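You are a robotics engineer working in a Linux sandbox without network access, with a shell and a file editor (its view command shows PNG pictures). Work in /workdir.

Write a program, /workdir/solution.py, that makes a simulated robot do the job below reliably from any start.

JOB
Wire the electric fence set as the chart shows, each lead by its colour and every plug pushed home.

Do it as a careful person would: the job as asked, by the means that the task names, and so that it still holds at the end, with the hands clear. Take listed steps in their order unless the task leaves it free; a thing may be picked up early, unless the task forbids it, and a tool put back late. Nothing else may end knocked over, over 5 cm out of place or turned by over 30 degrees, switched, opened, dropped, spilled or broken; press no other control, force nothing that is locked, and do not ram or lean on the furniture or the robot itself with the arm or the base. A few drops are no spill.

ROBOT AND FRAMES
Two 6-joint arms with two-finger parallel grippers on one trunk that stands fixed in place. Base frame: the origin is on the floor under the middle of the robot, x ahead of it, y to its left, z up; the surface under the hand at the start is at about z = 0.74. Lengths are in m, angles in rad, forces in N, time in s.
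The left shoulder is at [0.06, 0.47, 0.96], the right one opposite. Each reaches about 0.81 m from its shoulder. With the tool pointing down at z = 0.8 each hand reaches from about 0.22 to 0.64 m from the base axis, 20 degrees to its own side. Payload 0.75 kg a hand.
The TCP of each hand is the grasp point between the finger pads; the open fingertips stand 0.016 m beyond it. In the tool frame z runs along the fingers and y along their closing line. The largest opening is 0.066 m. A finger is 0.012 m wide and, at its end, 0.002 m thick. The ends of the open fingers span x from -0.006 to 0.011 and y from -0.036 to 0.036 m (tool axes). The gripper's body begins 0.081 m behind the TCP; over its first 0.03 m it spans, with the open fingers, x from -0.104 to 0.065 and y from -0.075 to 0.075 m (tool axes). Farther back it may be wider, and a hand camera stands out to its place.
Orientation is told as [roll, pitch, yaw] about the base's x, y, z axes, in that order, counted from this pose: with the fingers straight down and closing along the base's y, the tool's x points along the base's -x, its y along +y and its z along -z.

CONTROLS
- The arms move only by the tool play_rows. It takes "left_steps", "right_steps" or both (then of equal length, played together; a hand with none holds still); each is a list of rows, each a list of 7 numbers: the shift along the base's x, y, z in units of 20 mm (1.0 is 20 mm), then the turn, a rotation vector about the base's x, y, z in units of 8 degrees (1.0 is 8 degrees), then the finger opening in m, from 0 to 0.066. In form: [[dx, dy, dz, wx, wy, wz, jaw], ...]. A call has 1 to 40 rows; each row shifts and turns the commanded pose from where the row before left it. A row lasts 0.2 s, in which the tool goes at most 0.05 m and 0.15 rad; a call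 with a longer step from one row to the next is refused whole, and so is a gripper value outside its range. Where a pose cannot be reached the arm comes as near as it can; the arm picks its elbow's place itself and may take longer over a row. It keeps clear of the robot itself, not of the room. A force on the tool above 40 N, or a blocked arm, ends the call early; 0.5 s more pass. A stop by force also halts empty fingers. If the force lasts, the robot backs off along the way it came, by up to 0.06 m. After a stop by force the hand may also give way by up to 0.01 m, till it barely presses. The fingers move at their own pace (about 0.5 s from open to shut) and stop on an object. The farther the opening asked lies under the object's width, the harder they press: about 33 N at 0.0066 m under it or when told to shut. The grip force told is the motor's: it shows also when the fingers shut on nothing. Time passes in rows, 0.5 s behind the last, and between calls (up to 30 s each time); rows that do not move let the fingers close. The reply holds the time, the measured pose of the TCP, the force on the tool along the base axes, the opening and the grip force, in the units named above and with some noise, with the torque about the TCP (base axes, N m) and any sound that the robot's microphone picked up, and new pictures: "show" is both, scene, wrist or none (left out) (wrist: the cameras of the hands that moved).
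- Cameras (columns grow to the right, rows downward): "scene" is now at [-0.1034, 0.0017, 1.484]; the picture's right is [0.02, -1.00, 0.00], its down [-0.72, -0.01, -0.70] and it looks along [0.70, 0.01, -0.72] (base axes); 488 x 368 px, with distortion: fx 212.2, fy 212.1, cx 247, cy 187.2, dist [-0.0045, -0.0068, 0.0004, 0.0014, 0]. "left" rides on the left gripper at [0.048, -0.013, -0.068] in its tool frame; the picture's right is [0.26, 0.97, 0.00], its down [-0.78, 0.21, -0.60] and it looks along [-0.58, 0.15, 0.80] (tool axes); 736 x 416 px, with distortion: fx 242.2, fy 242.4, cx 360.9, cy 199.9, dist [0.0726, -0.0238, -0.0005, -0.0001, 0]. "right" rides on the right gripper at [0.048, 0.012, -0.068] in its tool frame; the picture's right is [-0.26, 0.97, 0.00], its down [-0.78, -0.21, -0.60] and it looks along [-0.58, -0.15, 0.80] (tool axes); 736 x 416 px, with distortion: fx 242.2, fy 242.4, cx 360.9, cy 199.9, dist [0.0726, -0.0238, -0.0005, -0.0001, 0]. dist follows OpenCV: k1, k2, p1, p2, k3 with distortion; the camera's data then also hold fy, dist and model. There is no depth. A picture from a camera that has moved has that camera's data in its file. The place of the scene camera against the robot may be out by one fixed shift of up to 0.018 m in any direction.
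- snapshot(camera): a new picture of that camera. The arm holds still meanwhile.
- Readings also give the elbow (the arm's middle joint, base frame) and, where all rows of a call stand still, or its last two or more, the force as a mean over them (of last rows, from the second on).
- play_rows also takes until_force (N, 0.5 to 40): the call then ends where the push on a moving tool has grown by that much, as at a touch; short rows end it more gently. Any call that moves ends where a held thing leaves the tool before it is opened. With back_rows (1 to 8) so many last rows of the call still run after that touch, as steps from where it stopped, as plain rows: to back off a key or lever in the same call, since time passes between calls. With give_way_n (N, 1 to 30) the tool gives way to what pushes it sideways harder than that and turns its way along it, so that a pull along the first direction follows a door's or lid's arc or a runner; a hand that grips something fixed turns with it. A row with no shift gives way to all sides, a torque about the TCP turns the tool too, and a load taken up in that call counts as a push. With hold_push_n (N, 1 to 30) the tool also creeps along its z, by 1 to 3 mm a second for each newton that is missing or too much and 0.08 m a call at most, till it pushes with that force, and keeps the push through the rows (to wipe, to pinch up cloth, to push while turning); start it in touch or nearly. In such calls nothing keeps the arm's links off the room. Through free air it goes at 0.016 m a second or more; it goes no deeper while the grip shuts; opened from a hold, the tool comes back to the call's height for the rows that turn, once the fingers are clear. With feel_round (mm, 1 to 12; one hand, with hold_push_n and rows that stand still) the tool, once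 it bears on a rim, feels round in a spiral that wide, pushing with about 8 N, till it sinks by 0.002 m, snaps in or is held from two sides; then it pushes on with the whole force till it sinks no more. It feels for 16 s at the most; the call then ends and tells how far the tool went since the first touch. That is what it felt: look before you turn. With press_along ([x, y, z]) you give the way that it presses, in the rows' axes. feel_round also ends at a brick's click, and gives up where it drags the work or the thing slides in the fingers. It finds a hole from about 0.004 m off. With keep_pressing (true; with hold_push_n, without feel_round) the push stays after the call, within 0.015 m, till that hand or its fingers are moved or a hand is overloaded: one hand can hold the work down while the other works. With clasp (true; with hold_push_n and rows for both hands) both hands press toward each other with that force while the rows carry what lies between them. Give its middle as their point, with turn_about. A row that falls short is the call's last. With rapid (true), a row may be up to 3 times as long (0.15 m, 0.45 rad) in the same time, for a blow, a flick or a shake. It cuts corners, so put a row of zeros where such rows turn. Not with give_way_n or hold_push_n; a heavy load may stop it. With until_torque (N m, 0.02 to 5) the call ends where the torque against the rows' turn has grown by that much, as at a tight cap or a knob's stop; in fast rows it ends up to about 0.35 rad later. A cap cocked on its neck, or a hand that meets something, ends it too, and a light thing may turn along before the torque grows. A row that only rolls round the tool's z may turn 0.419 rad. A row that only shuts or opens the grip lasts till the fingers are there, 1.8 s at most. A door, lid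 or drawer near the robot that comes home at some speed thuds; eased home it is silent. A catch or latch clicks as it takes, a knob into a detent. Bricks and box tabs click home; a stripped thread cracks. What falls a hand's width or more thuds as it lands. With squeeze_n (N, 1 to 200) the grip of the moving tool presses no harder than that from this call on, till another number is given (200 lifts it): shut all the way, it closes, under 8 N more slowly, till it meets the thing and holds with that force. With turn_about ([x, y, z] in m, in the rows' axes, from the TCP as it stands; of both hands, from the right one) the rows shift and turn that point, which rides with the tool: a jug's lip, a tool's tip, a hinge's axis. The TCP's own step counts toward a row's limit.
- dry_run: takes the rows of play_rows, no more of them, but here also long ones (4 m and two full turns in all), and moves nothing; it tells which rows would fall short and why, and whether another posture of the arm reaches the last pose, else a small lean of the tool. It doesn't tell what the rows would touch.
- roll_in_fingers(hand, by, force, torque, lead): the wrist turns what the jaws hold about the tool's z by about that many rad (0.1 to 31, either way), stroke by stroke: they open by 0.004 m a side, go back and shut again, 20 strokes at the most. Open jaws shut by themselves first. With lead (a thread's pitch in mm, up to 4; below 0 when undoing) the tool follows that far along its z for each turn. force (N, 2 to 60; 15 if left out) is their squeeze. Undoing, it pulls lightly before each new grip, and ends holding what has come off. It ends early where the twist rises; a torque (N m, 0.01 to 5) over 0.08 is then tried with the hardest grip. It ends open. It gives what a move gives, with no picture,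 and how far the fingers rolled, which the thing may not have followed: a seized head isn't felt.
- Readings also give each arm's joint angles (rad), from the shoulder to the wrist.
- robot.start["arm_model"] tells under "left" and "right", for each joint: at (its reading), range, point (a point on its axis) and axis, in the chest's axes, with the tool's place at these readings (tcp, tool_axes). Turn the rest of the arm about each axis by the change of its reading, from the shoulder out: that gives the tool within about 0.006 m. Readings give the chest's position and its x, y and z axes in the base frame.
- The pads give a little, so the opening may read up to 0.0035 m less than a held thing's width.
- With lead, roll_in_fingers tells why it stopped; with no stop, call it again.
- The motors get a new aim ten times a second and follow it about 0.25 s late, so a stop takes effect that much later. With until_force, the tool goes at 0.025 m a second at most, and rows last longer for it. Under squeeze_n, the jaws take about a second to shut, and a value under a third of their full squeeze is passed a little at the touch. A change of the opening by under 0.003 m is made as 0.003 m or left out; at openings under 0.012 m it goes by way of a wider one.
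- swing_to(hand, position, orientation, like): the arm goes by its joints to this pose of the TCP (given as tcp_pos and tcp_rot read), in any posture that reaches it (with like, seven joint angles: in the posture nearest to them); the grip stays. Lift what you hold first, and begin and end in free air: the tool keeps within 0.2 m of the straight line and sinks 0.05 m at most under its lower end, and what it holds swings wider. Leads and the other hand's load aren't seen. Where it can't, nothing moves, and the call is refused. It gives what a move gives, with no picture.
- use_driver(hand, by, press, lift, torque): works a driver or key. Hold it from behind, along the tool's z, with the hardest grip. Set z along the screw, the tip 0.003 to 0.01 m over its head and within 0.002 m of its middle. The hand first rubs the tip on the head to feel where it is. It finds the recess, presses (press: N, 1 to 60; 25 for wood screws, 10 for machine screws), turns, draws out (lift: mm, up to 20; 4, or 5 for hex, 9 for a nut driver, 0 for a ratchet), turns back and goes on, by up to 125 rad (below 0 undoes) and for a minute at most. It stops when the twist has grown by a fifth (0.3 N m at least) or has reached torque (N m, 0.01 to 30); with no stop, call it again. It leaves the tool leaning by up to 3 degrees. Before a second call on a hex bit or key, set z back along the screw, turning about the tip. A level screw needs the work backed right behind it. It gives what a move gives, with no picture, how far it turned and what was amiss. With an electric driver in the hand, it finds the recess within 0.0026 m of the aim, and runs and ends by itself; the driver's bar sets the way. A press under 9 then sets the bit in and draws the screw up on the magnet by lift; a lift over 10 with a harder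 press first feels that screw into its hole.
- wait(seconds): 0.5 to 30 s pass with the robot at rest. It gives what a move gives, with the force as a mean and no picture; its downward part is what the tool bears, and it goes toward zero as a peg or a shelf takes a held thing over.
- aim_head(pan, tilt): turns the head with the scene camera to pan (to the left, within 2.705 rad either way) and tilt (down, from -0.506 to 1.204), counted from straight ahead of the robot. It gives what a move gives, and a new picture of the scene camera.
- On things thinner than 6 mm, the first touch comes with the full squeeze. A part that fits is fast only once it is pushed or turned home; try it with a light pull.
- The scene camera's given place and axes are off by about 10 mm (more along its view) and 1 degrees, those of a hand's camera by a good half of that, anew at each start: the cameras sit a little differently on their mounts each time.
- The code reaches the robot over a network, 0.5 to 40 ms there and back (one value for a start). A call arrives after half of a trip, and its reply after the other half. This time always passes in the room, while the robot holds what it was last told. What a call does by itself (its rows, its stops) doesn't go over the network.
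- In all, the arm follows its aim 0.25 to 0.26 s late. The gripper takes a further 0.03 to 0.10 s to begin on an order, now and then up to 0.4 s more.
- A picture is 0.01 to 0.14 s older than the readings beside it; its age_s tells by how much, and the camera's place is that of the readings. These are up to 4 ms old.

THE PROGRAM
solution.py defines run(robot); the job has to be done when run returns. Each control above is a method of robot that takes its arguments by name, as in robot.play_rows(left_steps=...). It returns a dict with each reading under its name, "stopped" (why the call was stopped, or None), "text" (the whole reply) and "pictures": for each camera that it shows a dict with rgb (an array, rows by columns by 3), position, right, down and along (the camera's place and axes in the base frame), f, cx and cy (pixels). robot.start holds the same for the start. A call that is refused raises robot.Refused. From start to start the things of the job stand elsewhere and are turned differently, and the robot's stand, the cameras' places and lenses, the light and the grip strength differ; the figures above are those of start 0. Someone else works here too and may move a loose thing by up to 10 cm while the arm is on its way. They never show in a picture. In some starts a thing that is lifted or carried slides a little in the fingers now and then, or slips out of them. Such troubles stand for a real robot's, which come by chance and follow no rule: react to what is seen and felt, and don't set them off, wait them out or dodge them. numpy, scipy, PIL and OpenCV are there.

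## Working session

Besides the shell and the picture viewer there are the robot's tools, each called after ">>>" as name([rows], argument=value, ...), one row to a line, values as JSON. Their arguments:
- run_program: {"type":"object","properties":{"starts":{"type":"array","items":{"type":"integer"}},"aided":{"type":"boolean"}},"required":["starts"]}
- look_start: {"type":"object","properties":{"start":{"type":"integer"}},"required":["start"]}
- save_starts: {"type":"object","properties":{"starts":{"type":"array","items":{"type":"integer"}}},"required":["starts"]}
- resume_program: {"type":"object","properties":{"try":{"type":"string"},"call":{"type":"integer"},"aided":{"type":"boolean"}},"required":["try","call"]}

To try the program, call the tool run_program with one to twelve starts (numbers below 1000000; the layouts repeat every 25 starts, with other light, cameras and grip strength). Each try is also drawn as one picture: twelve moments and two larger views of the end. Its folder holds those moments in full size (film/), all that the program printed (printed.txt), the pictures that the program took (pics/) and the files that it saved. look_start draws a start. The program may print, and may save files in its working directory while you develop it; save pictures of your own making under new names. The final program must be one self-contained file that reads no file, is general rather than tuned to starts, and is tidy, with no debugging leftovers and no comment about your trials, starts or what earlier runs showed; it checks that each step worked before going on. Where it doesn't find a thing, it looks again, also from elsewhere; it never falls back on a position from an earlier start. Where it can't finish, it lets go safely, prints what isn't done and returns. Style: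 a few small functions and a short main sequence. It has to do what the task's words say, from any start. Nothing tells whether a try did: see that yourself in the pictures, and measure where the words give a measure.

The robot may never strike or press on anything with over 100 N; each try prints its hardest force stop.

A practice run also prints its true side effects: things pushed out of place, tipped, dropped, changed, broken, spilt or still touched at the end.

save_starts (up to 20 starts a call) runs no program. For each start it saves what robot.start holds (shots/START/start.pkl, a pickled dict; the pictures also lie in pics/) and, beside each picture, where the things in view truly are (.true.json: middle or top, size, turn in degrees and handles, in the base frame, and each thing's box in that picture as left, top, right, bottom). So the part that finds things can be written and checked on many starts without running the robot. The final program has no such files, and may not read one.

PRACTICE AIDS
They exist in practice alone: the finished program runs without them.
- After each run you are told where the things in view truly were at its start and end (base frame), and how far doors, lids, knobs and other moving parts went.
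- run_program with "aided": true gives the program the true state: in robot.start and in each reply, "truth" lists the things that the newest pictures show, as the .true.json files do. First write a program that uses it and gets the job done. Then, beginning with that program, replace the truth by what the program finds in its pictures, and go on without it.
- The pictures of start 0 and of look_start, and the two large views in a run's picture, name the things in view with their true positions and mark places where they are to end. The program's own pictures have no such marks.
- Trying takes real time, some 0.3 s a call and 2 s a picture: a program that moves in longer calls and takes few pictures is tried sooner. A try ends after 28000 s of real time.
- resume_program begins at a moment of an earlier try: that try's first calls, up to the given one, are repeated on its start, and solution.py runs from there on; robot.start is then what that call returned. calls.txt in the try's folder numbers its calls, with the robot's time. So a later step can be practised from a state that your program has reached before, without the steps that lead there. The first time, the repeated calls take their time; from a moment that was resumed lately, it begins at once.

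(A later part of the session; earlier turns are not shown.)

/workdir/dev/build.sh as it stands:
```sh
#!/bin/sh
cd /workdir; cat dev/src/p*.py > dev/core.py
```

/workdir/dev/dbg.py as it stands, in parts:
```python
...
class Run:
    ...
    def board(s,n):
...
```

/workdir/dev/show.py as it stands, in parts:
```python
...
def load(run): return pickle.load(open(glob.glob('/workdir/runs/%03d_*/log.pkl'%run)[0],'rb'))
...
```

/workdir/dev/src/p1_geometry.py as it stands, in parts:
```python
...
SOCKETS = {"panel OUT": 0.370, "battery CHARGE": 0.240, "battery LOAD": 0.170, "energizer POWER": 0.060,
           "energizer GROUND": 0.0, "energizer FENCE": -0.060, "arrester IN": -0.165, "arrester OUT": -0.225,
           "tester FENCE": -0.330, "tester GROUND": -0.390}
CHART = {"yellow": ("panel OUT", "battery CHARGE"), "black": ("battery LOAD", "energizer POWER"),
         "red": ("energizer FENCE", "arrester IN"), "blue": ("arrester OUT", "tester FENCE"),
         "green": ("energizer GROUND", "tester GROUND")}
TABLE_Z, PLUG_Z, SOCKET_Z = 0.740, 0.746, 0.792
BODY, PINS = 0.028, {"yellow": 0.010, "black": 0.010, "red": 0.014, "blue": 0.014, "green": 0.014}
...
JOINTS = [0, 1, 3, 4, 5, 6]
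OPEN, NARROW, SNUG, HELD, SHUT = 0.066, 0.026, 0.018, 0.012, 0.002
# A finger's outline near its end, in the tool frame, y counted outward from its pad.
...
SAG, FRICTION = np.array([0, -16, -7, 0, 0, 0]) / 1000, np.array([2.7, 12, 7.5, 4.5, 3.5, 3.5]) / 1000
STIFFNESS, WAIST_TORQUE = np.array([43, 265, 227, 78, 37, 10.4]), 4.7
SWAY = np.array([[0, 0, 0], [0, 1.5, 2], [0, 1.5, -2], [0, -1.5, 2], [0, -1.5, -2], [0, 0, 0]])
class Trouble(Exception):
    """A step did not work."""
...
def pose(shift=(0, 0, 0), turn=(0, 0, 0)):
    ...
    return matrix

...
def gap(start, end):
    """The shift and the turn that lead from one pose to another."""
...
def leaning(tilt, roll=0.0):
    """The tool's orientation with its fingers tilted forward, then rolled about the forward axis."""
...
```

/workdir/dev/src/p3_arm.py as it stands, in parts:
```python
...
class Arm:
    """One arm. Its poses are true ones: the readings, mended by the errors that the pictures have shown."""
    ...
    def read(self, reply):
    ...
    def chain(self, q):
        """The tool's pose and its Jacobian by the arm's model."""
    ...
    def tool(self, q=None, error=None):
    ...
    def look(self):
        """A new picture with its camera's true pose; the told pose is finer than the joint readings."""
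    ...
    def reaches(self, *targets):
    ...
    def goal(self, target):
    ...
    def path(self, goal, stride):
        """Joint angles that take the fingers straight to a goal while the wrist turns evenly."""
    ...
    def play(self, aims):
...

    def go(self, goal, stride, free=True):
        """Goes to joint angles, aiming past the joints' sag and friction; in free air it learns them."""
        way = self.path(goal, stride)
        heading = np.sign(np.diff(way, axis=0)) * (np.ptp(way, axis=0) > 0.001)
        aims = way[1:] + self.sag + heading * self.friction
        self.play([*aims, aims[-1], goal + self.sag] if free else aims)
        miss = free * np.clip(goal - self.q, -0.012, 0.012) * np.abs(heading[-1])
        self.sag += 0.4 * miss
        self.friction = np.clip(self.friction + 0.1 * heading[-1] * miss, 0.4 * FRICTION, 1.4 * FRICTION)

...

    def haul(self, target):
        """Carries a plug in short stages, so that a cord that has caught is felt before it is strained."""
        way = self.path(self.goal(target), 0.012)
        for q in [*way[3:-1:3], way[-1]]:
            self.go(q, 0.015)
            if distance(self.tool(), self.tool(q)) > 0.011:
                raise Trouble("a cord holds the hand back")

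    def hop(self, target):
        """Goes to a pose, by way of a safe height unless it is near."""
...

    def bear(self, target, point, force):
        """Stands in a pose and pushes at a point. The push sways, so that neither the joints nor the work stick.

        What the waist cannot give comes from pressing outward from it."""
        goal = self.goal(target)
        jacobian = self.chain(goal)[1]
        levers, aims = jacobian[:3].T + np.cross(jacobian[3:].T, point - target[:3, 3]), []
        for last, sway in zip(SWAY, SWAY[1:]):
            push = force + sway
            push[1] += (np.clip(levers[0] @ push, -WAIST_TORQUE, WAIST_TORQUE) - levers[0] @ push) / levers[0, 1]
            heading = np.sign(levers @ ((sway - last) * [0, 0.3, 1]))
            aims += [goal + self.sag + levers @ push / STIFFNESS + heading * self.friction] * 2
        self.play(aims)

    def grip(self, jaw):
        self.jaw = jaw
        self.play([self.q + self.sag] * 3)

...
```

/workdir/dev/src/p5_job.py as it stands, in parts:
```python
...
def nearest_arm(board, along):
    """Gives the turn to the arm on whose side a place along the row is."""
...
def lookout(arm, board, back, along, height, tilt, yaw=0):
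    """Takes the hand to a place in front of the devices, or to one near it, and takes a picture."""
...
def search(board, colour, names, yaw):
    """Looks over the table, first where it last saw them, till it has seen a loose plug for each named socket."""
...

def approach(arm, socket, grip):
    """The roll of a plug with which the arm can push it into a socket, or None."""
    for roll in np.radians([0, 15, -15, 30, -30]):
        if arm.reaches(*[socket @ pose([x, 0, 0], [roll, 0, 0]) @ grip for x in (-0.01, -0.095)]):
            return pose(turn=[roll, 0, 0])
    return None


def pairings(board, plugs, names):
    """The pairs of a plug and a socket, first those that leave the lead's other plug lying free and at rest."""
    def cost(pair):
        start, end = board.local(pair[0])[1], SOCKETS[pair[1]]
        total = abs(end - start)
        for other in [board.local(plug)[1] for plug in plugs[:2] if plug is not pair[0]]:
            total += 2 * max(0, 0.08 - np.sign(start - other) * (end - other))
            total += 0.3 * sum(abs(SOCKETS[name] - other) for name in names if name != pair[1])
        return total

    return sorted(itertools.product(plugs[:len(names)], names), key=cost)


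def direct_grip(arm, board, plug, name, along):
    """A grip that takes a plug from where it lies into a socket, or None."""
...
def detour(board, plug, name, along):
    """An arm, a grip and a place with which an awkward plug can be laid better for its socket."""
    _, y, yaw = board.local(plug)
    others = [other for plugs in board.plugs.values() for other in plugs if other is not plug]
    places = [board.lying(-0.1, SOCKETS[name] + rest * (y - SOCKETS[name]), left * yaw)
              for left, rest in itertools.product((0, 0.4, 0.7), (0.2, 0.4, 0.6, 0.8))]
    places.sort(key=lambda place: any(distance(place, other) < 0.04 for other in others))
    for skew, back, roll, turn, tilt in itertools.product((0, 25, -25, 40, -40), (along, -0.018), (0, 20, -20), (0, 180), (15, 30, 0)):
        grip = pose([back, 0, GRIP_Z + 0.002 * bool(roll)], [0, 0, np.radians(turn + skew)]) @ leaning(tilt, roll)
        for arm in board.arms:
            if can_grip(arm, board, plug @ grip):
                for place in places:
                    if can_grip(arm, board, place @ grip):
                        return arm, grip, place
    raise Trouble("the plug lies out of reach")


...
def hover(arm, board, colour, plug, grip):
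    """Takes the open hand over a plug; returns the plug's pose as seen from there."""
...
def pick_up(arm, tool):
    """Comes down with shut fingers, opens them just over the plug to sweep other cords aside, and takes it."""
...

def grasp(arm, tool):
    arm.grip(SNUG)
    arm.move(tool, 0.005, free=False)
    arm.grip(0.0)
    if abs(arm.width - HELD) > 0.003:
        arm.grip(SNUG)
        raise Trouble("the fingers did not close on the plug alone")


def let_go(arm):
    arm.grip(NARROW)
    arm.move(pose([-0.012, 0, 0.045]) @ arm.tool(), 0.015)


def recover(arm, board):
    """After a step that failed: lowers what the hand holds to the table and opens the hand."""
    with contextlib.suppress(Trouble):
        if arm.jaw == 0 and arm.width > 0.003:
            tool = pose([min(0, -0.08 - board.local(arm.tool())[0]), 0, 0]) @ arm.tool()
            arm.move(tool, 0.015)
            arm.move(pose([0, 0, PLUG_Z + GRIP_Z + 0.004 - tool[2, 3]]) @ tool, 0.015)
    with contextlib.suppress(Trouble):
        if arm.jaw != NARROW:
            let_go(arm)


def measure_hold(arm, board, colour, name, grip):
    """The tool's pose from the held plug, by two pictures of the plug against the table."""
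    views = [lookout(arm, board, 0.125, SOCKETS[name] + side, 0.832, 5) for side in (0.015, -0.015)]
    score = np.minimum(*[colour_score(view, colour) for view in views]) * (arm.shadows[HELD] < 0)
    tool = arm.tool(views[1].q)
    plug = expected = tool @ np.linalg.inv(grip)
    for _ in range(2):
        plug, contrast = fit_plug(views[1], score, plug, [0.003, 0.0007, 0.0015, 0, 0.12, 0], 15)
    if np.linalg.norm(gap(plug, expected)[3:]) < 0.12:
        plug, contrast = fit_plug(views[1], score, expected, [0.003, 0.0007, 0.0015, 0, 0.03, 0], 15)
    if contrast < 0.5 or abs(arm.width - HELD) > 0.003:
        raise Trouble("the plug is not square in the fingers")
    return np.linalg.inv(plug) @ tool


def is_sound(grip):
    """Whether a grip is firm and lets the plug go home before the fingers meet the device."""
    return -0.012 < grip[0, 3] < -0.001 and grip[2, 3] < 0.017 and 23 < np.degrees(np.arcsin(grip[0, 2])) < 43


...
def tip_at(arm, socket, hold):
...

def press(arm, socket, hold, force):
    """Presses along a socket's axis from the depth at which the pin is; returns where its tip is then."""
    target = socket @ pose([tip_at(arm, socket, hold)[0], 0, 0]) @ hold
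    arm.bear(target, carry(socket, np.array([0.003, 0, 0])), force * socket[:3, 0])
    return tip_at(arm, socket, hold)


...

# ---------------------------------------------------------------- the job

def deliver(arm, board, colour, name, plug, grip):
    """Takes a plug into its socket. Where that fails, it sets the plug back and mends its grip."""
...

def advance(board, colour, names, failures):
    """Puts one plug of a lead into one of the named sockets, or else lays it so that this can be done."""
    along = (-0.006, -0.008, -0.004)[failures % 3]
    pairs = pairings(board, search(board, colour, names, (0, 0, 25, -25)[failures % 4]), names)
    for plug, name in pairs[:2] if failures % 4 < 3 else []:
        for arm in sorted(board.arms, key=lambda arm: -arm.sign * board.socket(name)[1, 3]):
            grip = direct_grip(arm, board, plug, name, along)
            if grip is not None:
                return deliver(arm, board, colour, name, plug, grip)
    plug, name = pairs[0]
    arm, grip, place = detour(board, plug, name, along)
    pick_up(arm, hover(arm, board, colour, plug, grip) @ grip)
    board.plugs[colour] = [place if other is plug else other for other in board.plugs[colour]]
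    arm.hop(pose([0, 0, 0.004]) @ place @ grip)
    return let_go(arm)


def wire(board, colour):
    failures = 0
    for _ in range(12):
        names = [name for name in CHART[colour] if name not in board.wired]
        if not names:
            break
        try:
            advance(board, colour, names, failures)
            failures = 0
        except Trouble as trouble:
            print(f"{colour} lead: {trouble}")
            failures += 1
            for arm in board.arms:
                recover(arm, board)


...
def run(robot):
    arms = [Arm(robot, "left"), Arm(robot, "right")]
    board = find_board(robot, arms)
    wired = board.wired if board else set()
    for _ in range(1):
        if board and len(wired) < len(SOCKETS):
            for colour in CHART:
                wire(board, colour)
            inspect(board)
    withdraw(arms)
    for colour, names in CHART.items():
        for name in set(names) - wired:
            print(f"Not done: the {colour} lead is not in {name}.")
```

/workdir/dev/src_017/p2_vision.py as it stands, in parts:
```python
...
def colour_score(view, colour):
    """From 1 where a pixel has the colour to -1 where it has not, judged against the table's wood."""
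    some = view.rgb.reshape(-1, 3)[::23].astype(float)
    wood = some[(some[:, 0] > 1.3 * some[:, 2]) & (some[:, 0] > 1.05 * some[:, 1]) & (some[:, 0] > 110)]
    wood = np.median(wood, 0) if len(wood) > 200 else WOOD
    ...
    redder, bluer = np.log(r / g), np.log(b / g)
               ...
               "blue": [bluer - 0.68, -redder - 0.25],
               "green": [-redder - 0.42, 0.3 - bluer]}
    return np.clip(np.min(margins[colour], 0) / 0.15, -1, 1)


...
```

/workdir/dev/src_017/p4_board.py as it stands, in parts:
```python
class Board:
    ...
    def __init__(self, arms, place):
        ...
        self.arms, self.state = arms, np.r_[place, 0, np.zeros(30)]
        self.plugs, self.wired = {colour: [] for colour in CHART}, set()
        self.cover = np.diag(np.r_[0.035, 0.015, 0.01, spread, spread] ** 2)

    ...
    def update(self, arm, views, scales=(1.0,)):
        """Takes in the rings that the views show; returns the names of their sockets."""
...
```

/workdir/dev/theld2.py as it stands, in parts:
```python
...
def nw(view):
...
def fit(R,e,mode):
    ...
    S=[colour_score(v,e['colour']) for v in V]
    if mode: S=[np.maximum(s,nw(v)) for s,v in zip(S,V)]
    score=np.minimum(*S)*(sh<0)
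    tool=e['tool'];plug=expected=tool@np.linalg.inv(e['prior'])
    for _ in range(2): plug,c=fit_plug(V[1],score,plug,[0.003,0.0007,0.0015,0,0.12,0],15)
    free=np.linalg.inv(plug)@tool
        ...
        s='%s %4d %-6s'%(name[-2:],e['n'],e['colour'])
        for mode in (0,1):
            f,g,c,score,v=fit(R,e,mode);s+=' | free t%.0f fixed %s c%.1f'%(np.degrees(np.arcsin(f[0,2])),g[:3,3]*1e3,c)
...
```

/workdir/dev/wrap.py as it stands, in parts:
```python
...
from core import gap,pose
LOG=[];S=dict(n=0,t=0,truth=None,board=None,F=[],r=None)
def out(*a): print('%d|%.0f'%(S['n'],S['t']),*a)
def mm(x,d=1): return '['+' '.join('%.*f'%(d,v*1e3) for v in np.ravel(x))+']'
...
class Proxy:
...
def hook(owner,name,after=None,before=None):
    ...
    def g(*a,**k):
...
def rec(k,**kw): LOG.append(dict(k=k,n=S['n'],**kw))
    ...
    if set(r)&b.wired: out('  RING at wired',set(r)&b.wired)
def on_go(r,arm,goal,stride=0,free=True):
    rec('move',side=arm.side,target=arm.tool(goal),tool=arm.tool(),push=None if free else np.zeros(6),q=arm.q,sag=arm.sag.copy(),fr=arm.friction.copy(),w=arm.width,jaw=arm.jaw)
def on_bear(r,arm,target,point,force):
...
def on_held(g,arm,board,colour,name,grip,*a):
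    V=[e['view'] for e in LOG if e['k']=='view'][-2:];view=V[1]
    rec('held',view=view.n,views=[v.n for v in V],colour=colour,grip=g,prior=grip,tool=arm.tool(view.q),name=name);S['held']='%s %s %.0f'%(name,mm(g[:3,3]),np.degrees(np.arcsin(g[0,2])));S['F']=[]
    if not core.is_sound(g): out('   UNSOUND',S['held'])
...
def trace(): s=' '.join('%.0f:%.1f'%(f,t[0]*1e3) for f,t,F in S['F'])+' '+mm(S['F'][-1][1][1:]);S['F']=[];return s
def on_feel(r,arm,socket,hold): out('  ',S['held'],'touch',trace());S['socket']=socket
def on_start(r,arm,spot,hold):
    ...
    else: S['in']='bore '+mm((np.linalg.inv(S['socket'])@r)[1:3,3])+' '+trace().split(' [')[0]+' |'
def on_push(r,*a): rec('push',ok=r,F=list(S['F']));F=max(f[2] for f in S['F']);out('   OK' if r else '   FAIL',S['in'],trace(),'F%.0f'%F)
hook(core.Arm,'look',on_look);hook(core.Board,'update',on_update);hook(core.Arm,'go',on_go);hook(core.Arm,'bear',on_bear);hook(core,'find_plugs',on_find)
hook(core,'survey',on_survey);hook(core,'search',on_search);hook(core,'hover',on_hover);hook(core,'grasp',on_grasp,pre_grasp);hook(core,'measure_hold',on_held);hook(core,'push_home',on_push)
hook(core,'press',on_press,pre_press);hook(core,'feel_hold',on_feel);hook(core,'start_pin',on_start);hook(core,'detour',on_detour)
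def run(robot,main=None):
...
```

View /tmp/m.png

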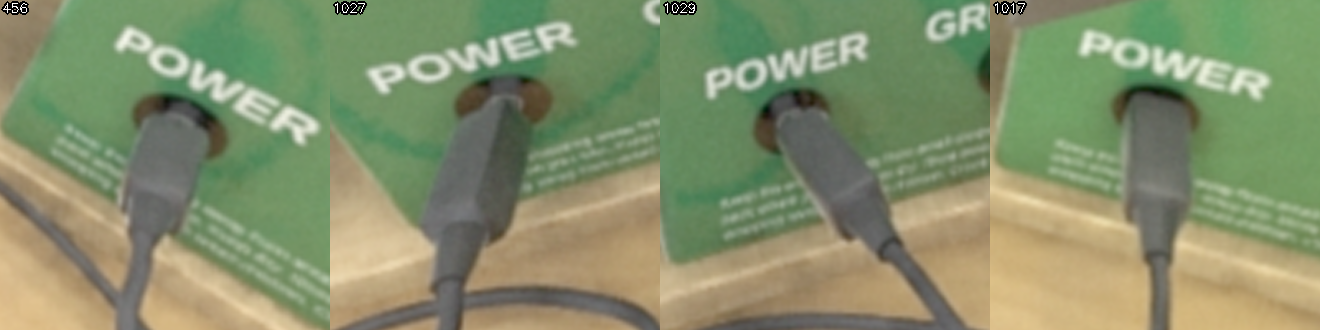

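```bash
cd /workdir/dev; cp -r src src_020; python3 - <<'E'
import re
def sub(fn,a,b,cnt=1):
    s=open(fn).read();assert s.count(a)>=1,(fn,a);open(fn,'w').write(s.replace(a,b) if cnt==0 else s.replace(a,b,cnt))
def between(fn,a,b,new):
    s=open(fn).read();i=s.index(a);j=s.index(b,i);open(fn,'w').write(s[:i]+new+s[j:])
p1,p2,p3,p4,p5=['src/'+n for n in ('p1_geometry.py','p2_vision.py','p3_arm.py','p4_board.py','p5_job.py')]
sub(p1,'0.066, 0.026, 0.018, 0.012, 0.002','0.066, 0.026, 0.022, 0.012, 0.002')
sub(p2,'''"green": [-redder - 0.42, 0.3 - bluer]}''','''"green": [-redder - 0.42, 0.3 - bluer],
               "grey": [np.maximum(np.maximum(bluer, -redder) - 0.27, 1.5 * (0.42 - r))]}''')
between(p3,'    def go(self','    def haul','''    def go(self, goal, stride, load=None):
        """Goes to joint angles, aiming past the joints' sag and friction.

        In free air it learns these; in touch it takes a load to add to the aims."""
        way = self.path(goal, stride)
        heading = np.sign(np.diff(way, axis=0)) * (np.ptp(way, axis=0) > 0.001)
        aims = way[1:] + self.sag + heading * self.friction
        if load is not None:
            return self.play(aims + load)
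        self.play([*aims, aims[-1], goal + self.sag])
        miss = np.clip(goal - self.q, -0.012, 0.012) * np.abs(heading[-1])
        self.sag += 0.4 * miss
        self.friction = np.clip(self.friction + 0.1 * heading[-1] * miss, 0.4 * FRICTION, 1.2 * FRICTION)

    def move(self, target, stride=0.03, load=None):
        self.go(self.goal(target), stride, load)

''')
between(p3,'    def bear(self','    def grip(self','''    def load(self, point, force):
        """The load for a push at a point. What the waist cannot give comes from pressing outward from it."""
        jacobian = self.chain(self.q)[1]
        levers = jacobian[:3].T + np.cross(jacobian[3:].T, point - self.tool()[:3, 3])
        excess = levers[0] @ force - np.clip(levers[0] @ force, -WAIST_TORQUE, WAIST_TORQUE)
        return levers @ (force - [0, excess / levers[0, 1], 0]) / STIFFNESS

    def sway(self, target, point, force):
        """Stands in a pose and pushes at a point. The push sways, so that neither the joints nor the work stick."""
        aim, aims = self.goal(target) + self.sag, []
        for last, sway in zip(SWAY, SWAY[1:]):
            heading = np.sign(self.load(point, (sway - last) * [0, 0.3, 1]))
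            aims += [aim + self.load(point, force + sway) + heading * self.friction] * 2
        self.play(aims)

''')
sub(p4,'self.plugs, self.wired = {colour: [] for colour in CHART}, set()','self.plugs, self.started, self.wired = {colour: [] for colour in CHART}, set(), set()')
between(p5,'def approach(','def pairings','''def approach(arm, socket, grip):
    """The socket's pose, rolled so that the arm reaches it with a well bent elbow; None if there is none."""
    choices = []
    for roll in np.radians([0, 15, -15, 30, -30]):
        rolled = socket @ pose(turn=[roll, 0, 0])
        if arm.reaches(*[rolled @ pose([x, 0, 0]) @ grip for x in (-0.01, -0.095)]):
            elbow = arm.goal(rolled @ pose([-BODY / 2, 0, 0]) @ grip)[2]
            if elbow > 0.95:
                choices.append((min(elbow, 1.25) - 0.2 * abs(roll), rolled))
    return max(choices, key=lambda choice: choice[0])[1] if choices else None


''')
sub(p5,'(0, 25, -25, 40, -40), (along, -0.018)','(0, 25, -25, 40, -40), (along, -0.018, -0.006)')
between(p5,'def grasp(','def let_go','''def grasp(arm, tool):
    arm.grip(SNUG)
    arm.move(tool, 0.005, load=0)
    if arm.tool()[2, 3] - tool[2, 3] > 0.005:
        raise Trouble("something is in the way of the fingers")
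    arm.grip(0.0)
    if not is_holding(arm):
        arm.grip(SNUG)
        raise Trouble("the fingers did not close on the plug")


def is_holding(arm):
    return arm.jaw == 0 and 0.006 < arm.width < 0.018


''')
sub(p5,'if arm.jaw == 0 and arm.width > 0.003:','if is_holding(arm):')
sub(p5,'''    score = np.minimum(*[colour_score(view, colour) for view in views]) * (arm.shadows[HELD] < 0)
''','''    score = np.minimum(*[np.maximum(colour_score(view, colour), colour_score(view, "grey")) for view in views])
    score *= arm.shadows[HELD] < 0
''')
sub(p5,'if contrast < 0.5 or abs(arm.width - HELD) > 0.003:','if contrast < 0.5 or not is_holding(arm):')
sub(p5,'''lets the plug go home before the fingers meet the device."""
    return -0.012 < grip[0, 3] < -0.001 and''','''lets the pin go in before the fingers meet the device."""
    return -0.012 < grip[0, 3] < 0.003 and''')
between(p5,'def press(','# ---------------------------------------------------------------- the job','''def press(arm, spot, hold, force):
    """Presses on along a socket's axis from the depth at which the pin is; returns where its tip is then."""
    deep = tip_at(arm, spot, hold)[0] + 0.002 * np.sign(force)
    with contextlib.suppress(Trouble):
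        arm.move(spot @ pose([deep, 0, 0]) @ hold, 0.001, arm.load(spot[:3, 3], force * spot[:3, 0]))
    return tip_at(arm, spot, hold)


def wiggle(arm, spot, hold, force):
    """Presses at the depth at which the pin is, swaying; returns where its tip is then."""
    with contextlib.suppress(Trouble):
        arm.sway(spot @ pose([tip_at(arm, spot, hold)[0], 0, 0]) @ hold, spot[:3, 3], force * spot[:3, 0])
    return tip_at(arm, spot, hold)


def set_on(arm, spot, hold):
    """Lines the pin up with a spot of the face and sets it on it."""
    for deep in (-0.012, -0.008, -0.006, -0.005, -0.004):
        arm.move(spot @ pose([deep, 0, 0]) @ hold, 0.015)
        if deep > -0.01 and np.linalg.norm(tip_at(arm, spot, hold)[1:]) < 0.001:
            break
    arm.move(spot @ pose([0.0005, 0, 0]) @ hold, 0.003, load=0)


def feel_hold(arm, socket, hold):
    """Mends the hold by a touch below the socket; the pictures leave it unsure along their line of sight."""
    spot = socket @ pose([0, 0, -0.007])
    set_on(arm, spot, hold)
    depths = [press(arm, spot, hold, 2)[0] for _ in range(2)]
    while len(depths) < 5 and depths[-1] - depths[-2] > 0.001:
        depths.append(press(arm, spot, hold, 2)[0])
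    sight = [-0.02, 0, 0] - (hold @ arm.mount)[:3, 3]
    return pose(np.r_[depths[-1], 0.6 * depths[-1] * sight[1:] / sight[0]]) @ hold


def start_pin(arm, spot, hold):
    """Tries the pin at a spot and lets the socket's funnel guide it; returns the bore's pose, or None."""
    set_on(arm, spot, hold)
    for force, least in ((4, -0.005), (6, 0.0008), (7, 0.0012), (8, 0.0015), (9, 0.0035)):
        tip = wiggle(arm, spot, hold, force)
        if tip[0] > 0.0035 and np.linalg.norm(tip[1:]) > 0.006:
            raise Trouble("the plug has turned in the fingers")
        if tip[0] > 0.0035:
            return spot @ pose(tip * [0, 1, 1])
        if tip[0] < least:
            break
        if tip[0] > 0.001:
            spot = spot @ pose(tip * [0, 0.6, 0.6])
    return None


def push_home(arm, bore, hold, pin, strongest, rock=0):
    """Pushes a started plug harder and harder, rocking it by some degrees; tells whether it snapped home."""
    tip = tip_at(arm, bore, hold)
    rocks = itertools.cycle(np.radians(rock) * np.array([[0, 0, 0], [0, -1, 0], [0, 0, 1], [0, 0, -1], [0, 1, 0]]))
    for force, turn in zip(range(6, strongest + 1, 2), rocks):
        if "snap" not in arm.heard and tip[0] < pin + 0.003 and is_holding(arm):
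            press(arm, bore @ pose(tip * [0, 1, 1], turn), hold, force)
            tip = tip_at(arm, bore, hold)
    press(arm, bore @ pose(tip * [0, 1, 1]), hold, 0)
    return "snap" in arm.heard


def seat(arm, bore, hold, pin, deep):
    """Grips a started plug afresh, more fully, and pushes it home. One that will not go is drawn out."""
    hold = pose([-BODY / 2 - pin - 0.006, 0, 0.009] - hold[:3, 3]) @ hold
    for strongest, rock in ((18, 0), (22, 2), (26, 1.5)):
        grasp(arm, bore @ pose([np.clip(deep, 0.004, pin - 0.004), 0, 0]) @ hold)
        if push_home(arm, bore, hold, pin, strongest, rock):
            return True
        deep = tip_at(arm, bore, hold)[0]
    for force in range(2, 16, 2):
        if tip_at(arm, bore, hold)[0] > 0:
            press(arm, bore, hold, -force)
    return False


def plug_in(arm, board, colour, name, grip):
    """Takes the held plug to a socket and pushes it home; tells whether that worked."""
    pin, socket = PINS[colour], approach(arm, board.socket(name), grip)
    if socket is None:
        return False
    roll, hold = np.linalg.inv(board.socket(name)) @ socket, pose([-BODY / 2 - pin, 0, 0]) @ grip
    for side in (0.03, -0.03):
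        place = board.socket(name) @ pose([-0.018, side, 0.045]) @ roll @ hold
        if arm.reaches(place):
            arm.haul(place)
            board.update(arm, [arm.look()])
    socket = board.socket(name) @ pose([0, 0, 0.0007]) @ roll
    arm.haul(socket @ pose([-0.018, 0, 0]) @ hold)
    hold, arm.heard = feel_hold(arm, socket, hold), ""
    board.started.add(name)
    for sideways, up in ((0, 0), (0, -3), (0, 3), (3, 0), (-3, 0)):
        bore = start_pin(arm, socket @ pose([0, sideways / 1000, up / 1000]), hold)
        if bore is not None:
            strongest = 14 if hold[0, 3] + BODY / 2 + pin < -0.001 else 8
            if push_home(arm, bore, hold, pin, strongest) or seat(arm, bore, hold, pin, tip_at(arm, bore, hold)[0]):
                return True
            break
    arm.haul(socket @ pose([-0.02, 0, 0]) @ hold)
    board.started.remove(name)
    return False


''')
between(p5,'def advance(','def wire(','''def finish(board, colour, name):
    """Goes back to a socket where a plug may have been left part way in, and pushes that home."""
    arm, grip = nearest_arm(board, SOCKETS[name]), pose([-0.006, 0, 0.009]) @ leaning(30)
    board.started.remove(name)
    if name not in board.update(arm, [lookout(arm, board, 0.07, SOCKETS[name], 0.9, 20)]):
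        bore, hold = approach(arm, board.socket(name), grip), pose([-BODY / 2 - PINS[colour], 0, 0]) @ grip
        if bore is None:
            raise Trouble("the socket is out of reach")
        for height in (0.045, 0.02):
            arm.move(bore @ pose([0.004, 0, height]) @ hold, 0.015)
        arm.heard = ""
        board.started.add(name)
        if not seat(arm, bore, hold, PINS[colour], 0.004):
            raise Trouble("the plug would not go home")
        board.wired.add(name)
        let_go(arm)


def advance(board, colour, names, failures):
    """Puts one plug of a lead into one of the named sockets, or else lays it so that this can be done."""
    for name in board.started.intersection(names) if failures % 4 < 3 else []:
        return finish(board, colour, name)
    along = (-0.006, -0.008, -0.003, -0.018, -0.006, -0.009, -0.003, 0.006)[failures % 8]
    pairs = pairings(board, search(board, colour, names, (0, 0, 25, -25)[failures % 4]), names)
    for plug, name in pairs[:2] if failures % 4 < 3 else []:
        for arm in sorted(board.arms, key=lambda arm: -arm.sign * board.socket(name)[1, 3]):
            grip = direct_grip(arm, board, plug, name, along)
            if grip is not None:
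                return deliver(arm, board, colour, name, plug, grip)
    plug, name = pairs[0]
    arm, grip, place = detour(board, plug, name, along)
    pick_up(arm, hover(arm, board, colour, plug, grip) @ grip)
    board.plugs[colour] = [place if other is plug else other for other in board.plugs[colour]]
    arm.hop(pose([0, 0, 0.004]) @ place @ grip)
    return let_go(arm)


''')
sub(p5,'for _ in range(1):','for _ in range(2):')
E
sh build.sh; cat > /tmp/a.py <<'E'
import sys;sys.path.insert(0,'/workdir/dev')
from dbg import *
R=Run('20_start20')
class Rb: start=R.start
for side in ('left','right'):
    a=Arm(Rb,side)
    for x in (.445,.495,.545):
        s='%s %.3f '%(side[0],x)
        for y in (-.15,-.1,-.05,0,.05,.1,.2,.3,.4,.48):
            S=pose([x,y*a.sign,SOCKET_Z]);g=pose([-.006,0,.013])@leaning(30);r=approach(a,S,g)
            if r is None: s+='| %.2f -- '%y
            else: q=a.goal(r@pose([-.014,0,0])@g);s+='| %.2f r%.0f e%.2f w%.1f '%(y,np.degrees(gap(S,r)[3]),q[2],q[4])
        print(s)
E
python3 /tmp/a.py
python3 - <<'E'
s=open('/workdir/dev/theld2.py').read()
s=s.replace("np.maximum(s,nw(v))","np.maximum(s,nw(v) if mode==1 else colour_score(v,'grey'))").replace("for mode in (0,1)","for mode in (1,2)")
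open('/workdir/dev/theld2.py','w').write(s)
E
python3 theld2.py 20_start13 20_start20 19_start0 19_start13 | cut -c1-120
```

```text
l 0.445 | -0.15 -- | -0.10 r-30 e1.09 w0.5 | -0.05 r-30 e1.38 w0.3 | 0.00 r-15 e1.41 w0.6 | 0.05 r0 e1.41 w0.8 | 0.10 r0 e1.64 w0.7 | 0.20 r0 e1.99 w0.5 | 0.30 r0 e2.24 w0.3 | 0.40 r15 e2.34 w0.4 | 0.48 r15 e2.42 w0.3 
l 0.495 | -0.15 -- | -0.10 -- | -0.05 r-30 e1.20 w0.4 | 0.00 r-15 e1.23 w0.6 | 0.05 r0 e1.24 w0.8 | 0.10 r0 e1.47 w0.7 | 0.20 r0 e1.83 w0.5 | 0.30 r0 e2.07 w0.3 | 0.40 r0 e2.21 w0.1 | 0.48 r15 e2.23 w0.3 
l 0.545 | -0.15 -- | -0.10 -- | -0.05 r-30 e0.96 w0.5 | 0.00 r-30 e1.24 w0.3 | 0.05 r-15 e1.27 w0.5 | 0.10 r0 e1.27 w0.8 | 0.20 r0 e1.64 w0.5 | 0.30 r0 e1.88 w0.4 | 0.40 r15 e1.97 w0.4 | 0.48 r15 e2.04 w0.3 
r 0.445 | -0.15 -- | -0.10 r30 e1.09 w0.5 | -0.05 r30 e1.38 w0.3 | 0.00 r15 e1.41 w0.6 | 0.05 r0 e1.41 w0.8 | 0.10 r0 e1.64 w0.7 | 0.20 r0 e1.99 w0.5 | 0.30 r0 e2.24 w0.3 | 0.40 r15 e2.43 w0.2 | 0.48 r15 e2.41 w0.3 
r 0.495 | -0.15 -- | -0.10 -- | -0.05 r30 e1.20 w0.4 | 0.00 r15 e1.23 w0.6 | 0.05 r0 e1.24 w0.8 | 0.10 r0 e1.47 w0.7 | 0.20 r0 e1.83 w0.5 | 0.30 r0 e2.07 w0.3 | 0.40 r0 e2.21 w0.1 | 0.48 r15 e2.22 w0.3 
r 0.545 | -0.15 -- | -0.10 -- | -0.05 r30 e0.96 w0.5 | 0.00 r30 e1.24 w0.3 | 0.05 r15 e1.27 w0.5 | 0.10 r0 e1.27 w0.8 | 0.20 r0 e1.64 w0.5 | 0.30 r0 e1.88 w0.3 | 0.40 r15 e2.04 w0.2 | 0.48 r15 e2.02 w0.3 
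13   66 yellow | free t30 fixed [-4.6 -0.2 14.4] c1.3 | free t30 fixed [-4.6 -0.2 14.4] c1.3
13  143 yellow | free t29 fixed [-10.7  -0.6  11.9] c1.3 | free t29 fixed [-10.7  -0.6  11.9] c1.3
13  225 black  | free t30 fixed [-6.  -0.4 13.7] c1.4 | free t31 fixed [-5.8 -0.4 13.6] c1.4
13  300 black  | free t30 fixed [-9.3 -0.1 12.9] c1.3 | free t30 fixed [-9.3 -0.1 12.9] c1.3
13  357 red    | free t30 fixed [-5.1  0.2 14.9] c1.4 | free t31 fixed [-5.2  0.2 14.9] c1.4
13  415 red    | free t29 fixed [-5.2  0.3 13.8] c1.4 | free t30 fixed [-4.9  0.2 13.6] c1.4
13  473 blue   | free t29 fixed [-3.8  0.  13.3] c1.4 | free t27 fixed [-2.7 -0.1 12.7] c1.4
13  539 blue   | free t37 fixed [-3.5  0.3 15.2] c1.4 | free t36 fixed [-2.5  0.3 14.8] c1.4
13  572 blue   | free t49 fixed [-8.7  0.8 11.8] c0.9 | free t46 fixed [-8.5  0.8 11.5] c1.0
13  618 blue   | free t35 fixed [-5.4  0.5 13.4] c1.4 | free t34 fixed [-4.2  0.3 12.7] c1.4
13  706 blue   | free t21 fixed [ 4.5 -0.4 13.5] c1.5 | free t21 fixed [ 5.4 -0.6 12.7] c1.5
13  739 blue   | free t26 fixed [ 2.2 -0.1 12.3] c1.5 | free t26 fixed [ 3.1 -0.2 11.6] c1.5
13  826 green  | free t31 fixed [-7.1 -0.1 13.8] c1.4 | free t29 fixed [-6.2 -0.1 13.5] c1.4
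13  889 green  | free t34 fixed [-0.4 -0.2 18.9] c1.4 | free t32 fixed [ 0.4 -0.1 19.2] c1.5
13  918 green  | free t29 fixed [-0.3  0.4 14.9] c1.5 | free t29 fixed [ 0.9  0.3 14.3] c1.5
13  947 green  | free t27 fixed [-2.   0.4 13. ] c1.4 | free t26 fixed [-1.   0.3 12.3] c1.4
20   66 yellow | free t30 fixed [-4.3 -1.  13. ] c1.3 | free t30 fixed [-4.3 -1.  13. ] c1.3
20  131 yellow | free t30 fixed [-4.5 -1.2 12.4] c1.3 | free t30 fixed [-4.5 -1.2 12.4] c1.3
20  187 black  | free t30 fixed [-7.5 -0.9 11.7] c1.3 | free t30 fixed [-7.8 -1.  11.8] c1.3
20  246 black  | free t31 fixed [-9.2 -0.6 11.6] c1.3 | free t31 fixed [-9.2 -0.6 11.6] c1.3
20  351 black  | free t24 fixed [ 2.3 -1.  10.6] c1.4 | free t23 fixed [ 2.2 -1.  10.7] c1.4
20  432 black  | free t33 fixed [-4.5 -0.9 13.9] c1.3 | free t33 fixed [-4.2 -0.9 13.9] c1.3
20  634 red    | free t34 fixed [-5.9  0.4 13.8] c1.2 | free t30 fixed [-5.5  0.3 13.3] c1.2
20  691 red    | free t30 fixed [-5.2  0.3 13.8] c1.3 | free t30 fixed [-4.9  0.2 13.6] c1.3
20  750 blue   | free t27 fixed [-4.9  0.  12.5] c1.3 | free t25 fixed [-4.2 -0.  12.3] c1.3
20  824 blue   | free t29 fixed [-4.8  0.2 12.7] c1.3 | free t28 fixed [-4.   0.1 12.3] c1.3
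20  888 green  | free t30 fixed [-6.8  0.1 13.6] c1.3 | free t29 fixed [-5.9  0.  13.3] c1.3
20  962 green  | free t37 fixed [-6.7  0.5 13.8] c1.3 | free t34 fixed [-5.5  0.3 13.2] c1.3
t0   65 yellow | free t28 fixed [-0.7 -1.  12.2] c1.4 | free t28 fixed [-0.7 -1.  12.2] c1.4
t0  149 yellow | free t29 fixed [-1.1 -1.  12.4] c1.4 | free t29 fixed [-1.1 -1.  12.4] c1.4
t0  271 red    | free t32 fixed [ 0.4  0.8 14.1] c1.4 | free t33 fixed [ 0.6  0.7 13.8] c1.4
13   58 yellow | free t27 fixed [-3.  -0.2 12.7] c1.4 | free t27 fixed [-3.  -0.2 12.7] c1.4
13  151 yellow | free t33 fixed [-4.7 -0.5 14.1] c1.3 | free t33 fixed [-4.7 -0.5 14.1] c1.3
13  288 red    | free t33 fixed [-0.8  0.6 14.3] c1.4 | free t33 fixed [-0.4  0.5 14.5] c1.4
```

```bash
cd /workdir/dev; python3 - <<'E'
def sub(fn,a,b):
    s=open(fn).read();assert a in s,(fn,a);open(fn,'w').write(s.replace(a,b,1))
sub('src/p5_job.py','''    score = np.minimum(*[np.maximum(colour_score(view, colour), colour_score(view, "grey")) for view in views])
    score *= arm.shadows[HELD] < 0
''','''    scores = [np.maximum(colour_score(view, colour), cv2.erode(colour_score(view, "grey"), None)) for view in views]
    score = np.minimum(*scores) * (arm.shadows[HELD] < 0)
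''')
sub('theld2.py',"colour_score(v,'grey')","cv2.erode(colour_score(v,'grey'),None)")
w='wrap.py'
sub(w,"def on_go(r,arm,goal,stride=0,free=True):","def on_go(r,arm,goal,stride=0,load=None):")
sub(w,"push=None if free else np.zeros(6)","push=None if load is None else np.zeros(6)")
sub(w,"hook(core.Arm,'bear',on_bear)","hook(core.Arm,'sway',on_bear)")
sub(w,"def on_push(r,*a): rec('push',ok=r,F=list(S['F']));F=max(f[2] for f in S['F']);out('   OK' if r else '   FAIL',S['in'],trace(),'F%.0f'%F)",
"def on_push(r,*a): rec('push',ok=r,F=list(S['F']));F=max(f[2] for f in S['F']);out('   OK' if r else '   stuck',S.get('in',''),trace(),'F%.0f'%F);S['in']=''")
sub(w,"hook(core,'press',on_press,pre_press);","hook(core,'press',on_press,pre_press);hook(core,'wiggle',on_press,pre_press);hook(core,'finish',None,lambda b,c,n:out('  FINISH',n));")
sub(w,"S['held']='%s %s %.0f'%(name,mm(g[:3,3]),np.degrees(np.arcsin(g[0,2])))","S['held']='%s %s %.0f'%(name,mm(g[:3,3]),np.degrees(np.arcsin(g[0,2])))")
sub(w,"def on_feel(r,arm,socket,hold): out('  ',S['held'],","def on_feel(r,arm,socket,hold): out('  ',S['held'],'r%.0f'%np.degrees(np.arcsin(socket[2,1])),")
sub(w,"S=dict(n=0,","S=dict(pick='',n=0,")
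E
sh build.sh; python3 theld2.py 20_start13 20_start20 | grep -E "blue|green|red" | cut -c1-120; cd ..; cat solution.py; python3 -c "
import sys;sys.path.insert(0,'dev');import wrap"
```

```text
13  357 red    | free t30 fixed [-5.1  0.2 14.9] c1.4 | free t30 fixed [-5.2  0.2 15. ] c1.4
13  415 red    | free t29 fixed [-5.2  0.3 13.8] c1.4 | free t29 fixed [-5.1  0.2 13.7] c1.4
13  473 blue   | free t29 fixed [-3.8  0.  13.3] c1.4 | free t30 fixed [-4.9  0.1 13.8] c1.4
13  539 blue   | free t37 fixed [-3.5  0.3 15.2] c1.4 | free t37 fixed [-4.2  0.3 15.2] c1.4
13  572 blue   | free t49 fixed [-8.7  0.8 11.8] c0.9 | free t48 fixed [-8.2  1.  11.8] c1.0
13  618 blue   | free t35 fixed [-5.4  0.5 13.4] c1.4 | free t35 fixed [-6.1  0.5 13.6] c1.4
13  706 blue   | free t21 fixed [ 4.5 -0.4 13.5] c1.5 | free t21 fixed [ 3.8 -0.3 14.2] c1.5
13  739 blue   | free t26 fixed [ 2.2 -0.1 12.3] c1.5 | free t26 fixed [ 1.   0.1 13.2] c1.5
13  826 green  | free t31 fixed [-7.1 -0.1 13.8] c1.4 | free t30 fixed [-7.2 -0.1 13.9] c1.3
13  889 green  | free t34 fixed [-0.4 -0.2 18.9] c1.4 | free t34 fixed [-0.5 -0.2 19. ] c1.4
13  918 green  | free t29 fixed [-0.3  0.4 14.9] c1.5 | free t30 fixed [-0.4  0.5 15.2] c1.5
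13  947 green  | free t27 fixed [-2.   0.4 13. ] c1.4 | free t27 fixed [-2.3  0.5 13.3] c1.4
20  634 red    | free t34 fixed [-5.9  0.4 13.8] c1.2 | free t31 fixed [-5.7  0.4 13.8] c1.2
20  691 red    | free t30 fixed [-5.2  0.3 13.8] c1.3 | free t30 fixed [-4.9  0.2 13.7] c1.3
20  750 blue   | free t27 fixed [-4.9  0.  12.5] c1.3 | free t30 fixed [-6.   0.2 13. ] c1.3
20  824 blue   | free t29 fixed [-4.8  0.2 12.7] c1.3 | free t31 fixed [-6.   0.3 13.2] c1.3
20  888 green  | free t30 fixed [-6.8  0.1 13.6] c1.3 | free t30 fixed [-6.9  0.1 13.6] c1.3
20  962 green  | free t37 fixed [-6.7  0.5 13.8] c1.3 | free t36 fixed [-6.6  0.4 13.6] c1.3
import sys;sys.path.insert(0,'/workdir/dev')
from wrap import run
```

>>> run_program(starts=[1,2])

```text
start 1: the program ran to its end; ended at 1014 s after 671 calls; force stops 0; side effects: none; picture: runs/021_start1/film.png
truly, at the start (base frame, m): yellow lead middle [0.397, 0.171, 0.743]; yellow plug middle [0.49, 0.211, 0.746], turned -94.0 degrees; yellow plug middle [0.484, 0.117, 0.746], turned -94.0 degrees; black lead middle [0.312, 0.168, 0.744]; black plug middle [0.366, 0.255, 0.746], turned -59.0 degrees; black plug middle [0.413, 0.175, 0.747], turned -59.0 degrees; red lead middle [0.311, -0.125, 0.744]; red plug middle [0.379, -0.057, 0.747], turned -77.0 degrees; red plug middle [0.421, -0.143, 0.746], turned -79.0 degrees; blue lead middle [0.39, -0.045, 0.743]; blue plug middle [0.487, -0.006, 0.746], turned -96.0 degrees; blue plug middle [0.477, -0.1, 0.746], turned -95.0 degrees; green lead middle [0.33, -0.085, 0.743]; green plug middle [0.501, 0.08, 0.746], turned -98.0 degrees; green plug middle [0.452, -0.287, 0.746], turned -98.0 degrees
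truly, at the end (base frame, m): yellow lead middle [0.468, 0.334, 0.772]; yellow plug middle [0.535, 0.25, 0.792], turned -91.0 degrees; yellow plug middle [0.535, 0.38, 0.793], turned -90.0 degrees; black lead middle [0.505, 0.095, 0.767]; black plug middle [0.535, 0.069, 0.792], turned -87.0 degrees; black plug middle [0.536, 0.18, 0.792], turned -90.0 degrees; red lead middle [0.45, -0.103, 0.769]; red plug middle [0.538, -0.05, 0.792], turned -90.0 degrees; red plug middle [0.538, -0.155, 0.792], turned -90.0 degrees; blue lead middle [0.457, -0.286, 0.793]; blue plug middle [0.538, -0.32, 0.792], turned -90.0 degrees; blue plug middle [0.538, -0.215, 0.792], turned -90.0 degrees; green lead middle [0.42, -0.158, 0.758]; green plug middle [0.537, 0.01, 0.792], turned -91.0 degrees; green plug middle [0.538, -0.38, 0.792], turned -90.0 degrees; tall standard middle [0.525, -0.821, 0.826], turned -90.0 degrees
wired 10

start 2: the program ran to its end; ended at 975 s after 643 calls; force stops 0; side effects: none; picture: runs/021_start2/film.png
truly, at the start (base frame, m): yellow lead middle [0.357, 0.067, 0.743]; yellow plug middle [0.433, 0.134, 0.746], turned -76.0 degrees; yellow plug middle [0.456, 0.042, 0.746], turned -76.0 degrees; black lead middle [0.372, 0.242, 0.743]; black plug middle [0.451, 0.307, 0.746], turned -78.0 degrees; black plug middle [0.47, 0.215, 0.746], turned -78.0 degrees; red lead middle [0.329, -0.211, 0.743]; red plug middle [0.425, -0.172, 0.746], turned -95.0 degrees; red plug middle [0.416, -0.266, 0.746], turned -95.0 degrees; blue lead middle [0.391, -0.15, 0.744]; blue plug middle [0.471, -0.084, 0.746], turned -77.0 degrees; blue plug middle [0.492, -0.176, 0.746], turned -77.0 degrees; green lead middle [0.311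, -0.188, 0.742]; green plug middle [0.457, -0.001, 0.746], turned -89.0 degrees; green plug middle [0.461, -0.371, 0.746], turned -89.0 degrees
truly, at the end (base frame, m): yellow lead middle [0.48, 0.238, 0.77]; yellow plug middle [0.535, 0.15, 0.792], turned -91.0 degrees; yellow plug middle [0.535, 0.28, 0.792], turned -91.0 degrees; black lead middle [0.495, -0.008, 0.771]; black plug middle [0.535, -0.03, 0.793], turned -87.0 degrees; black plug middle [0.536, 0.08, 0.792], turned -89.0 degrees; red lead middle [0.451, -0.206, 0.767]; red plug middle [0.537, -0.15, 0.792], turned -90.0 degrees; red plug middle [0.537, -0.255, 0.792], turned -90.0 degrees; blue lead middle [0.476, -0.394, 0.77]; blue plug middle [0.537, -0.42, 0.792], turned -90.0 degrees; blue plug middle [0.537, -0.315, 0.792], turned -89.0 degrees; green lead middle [0.397, -0.288, 0.757]; green plug middle [0.538, -0.09, 0.792], turned -90.0 degrees; green plug middle [0.538, -0.48, 0.792], turned -90.0 degrees
wired 10
```

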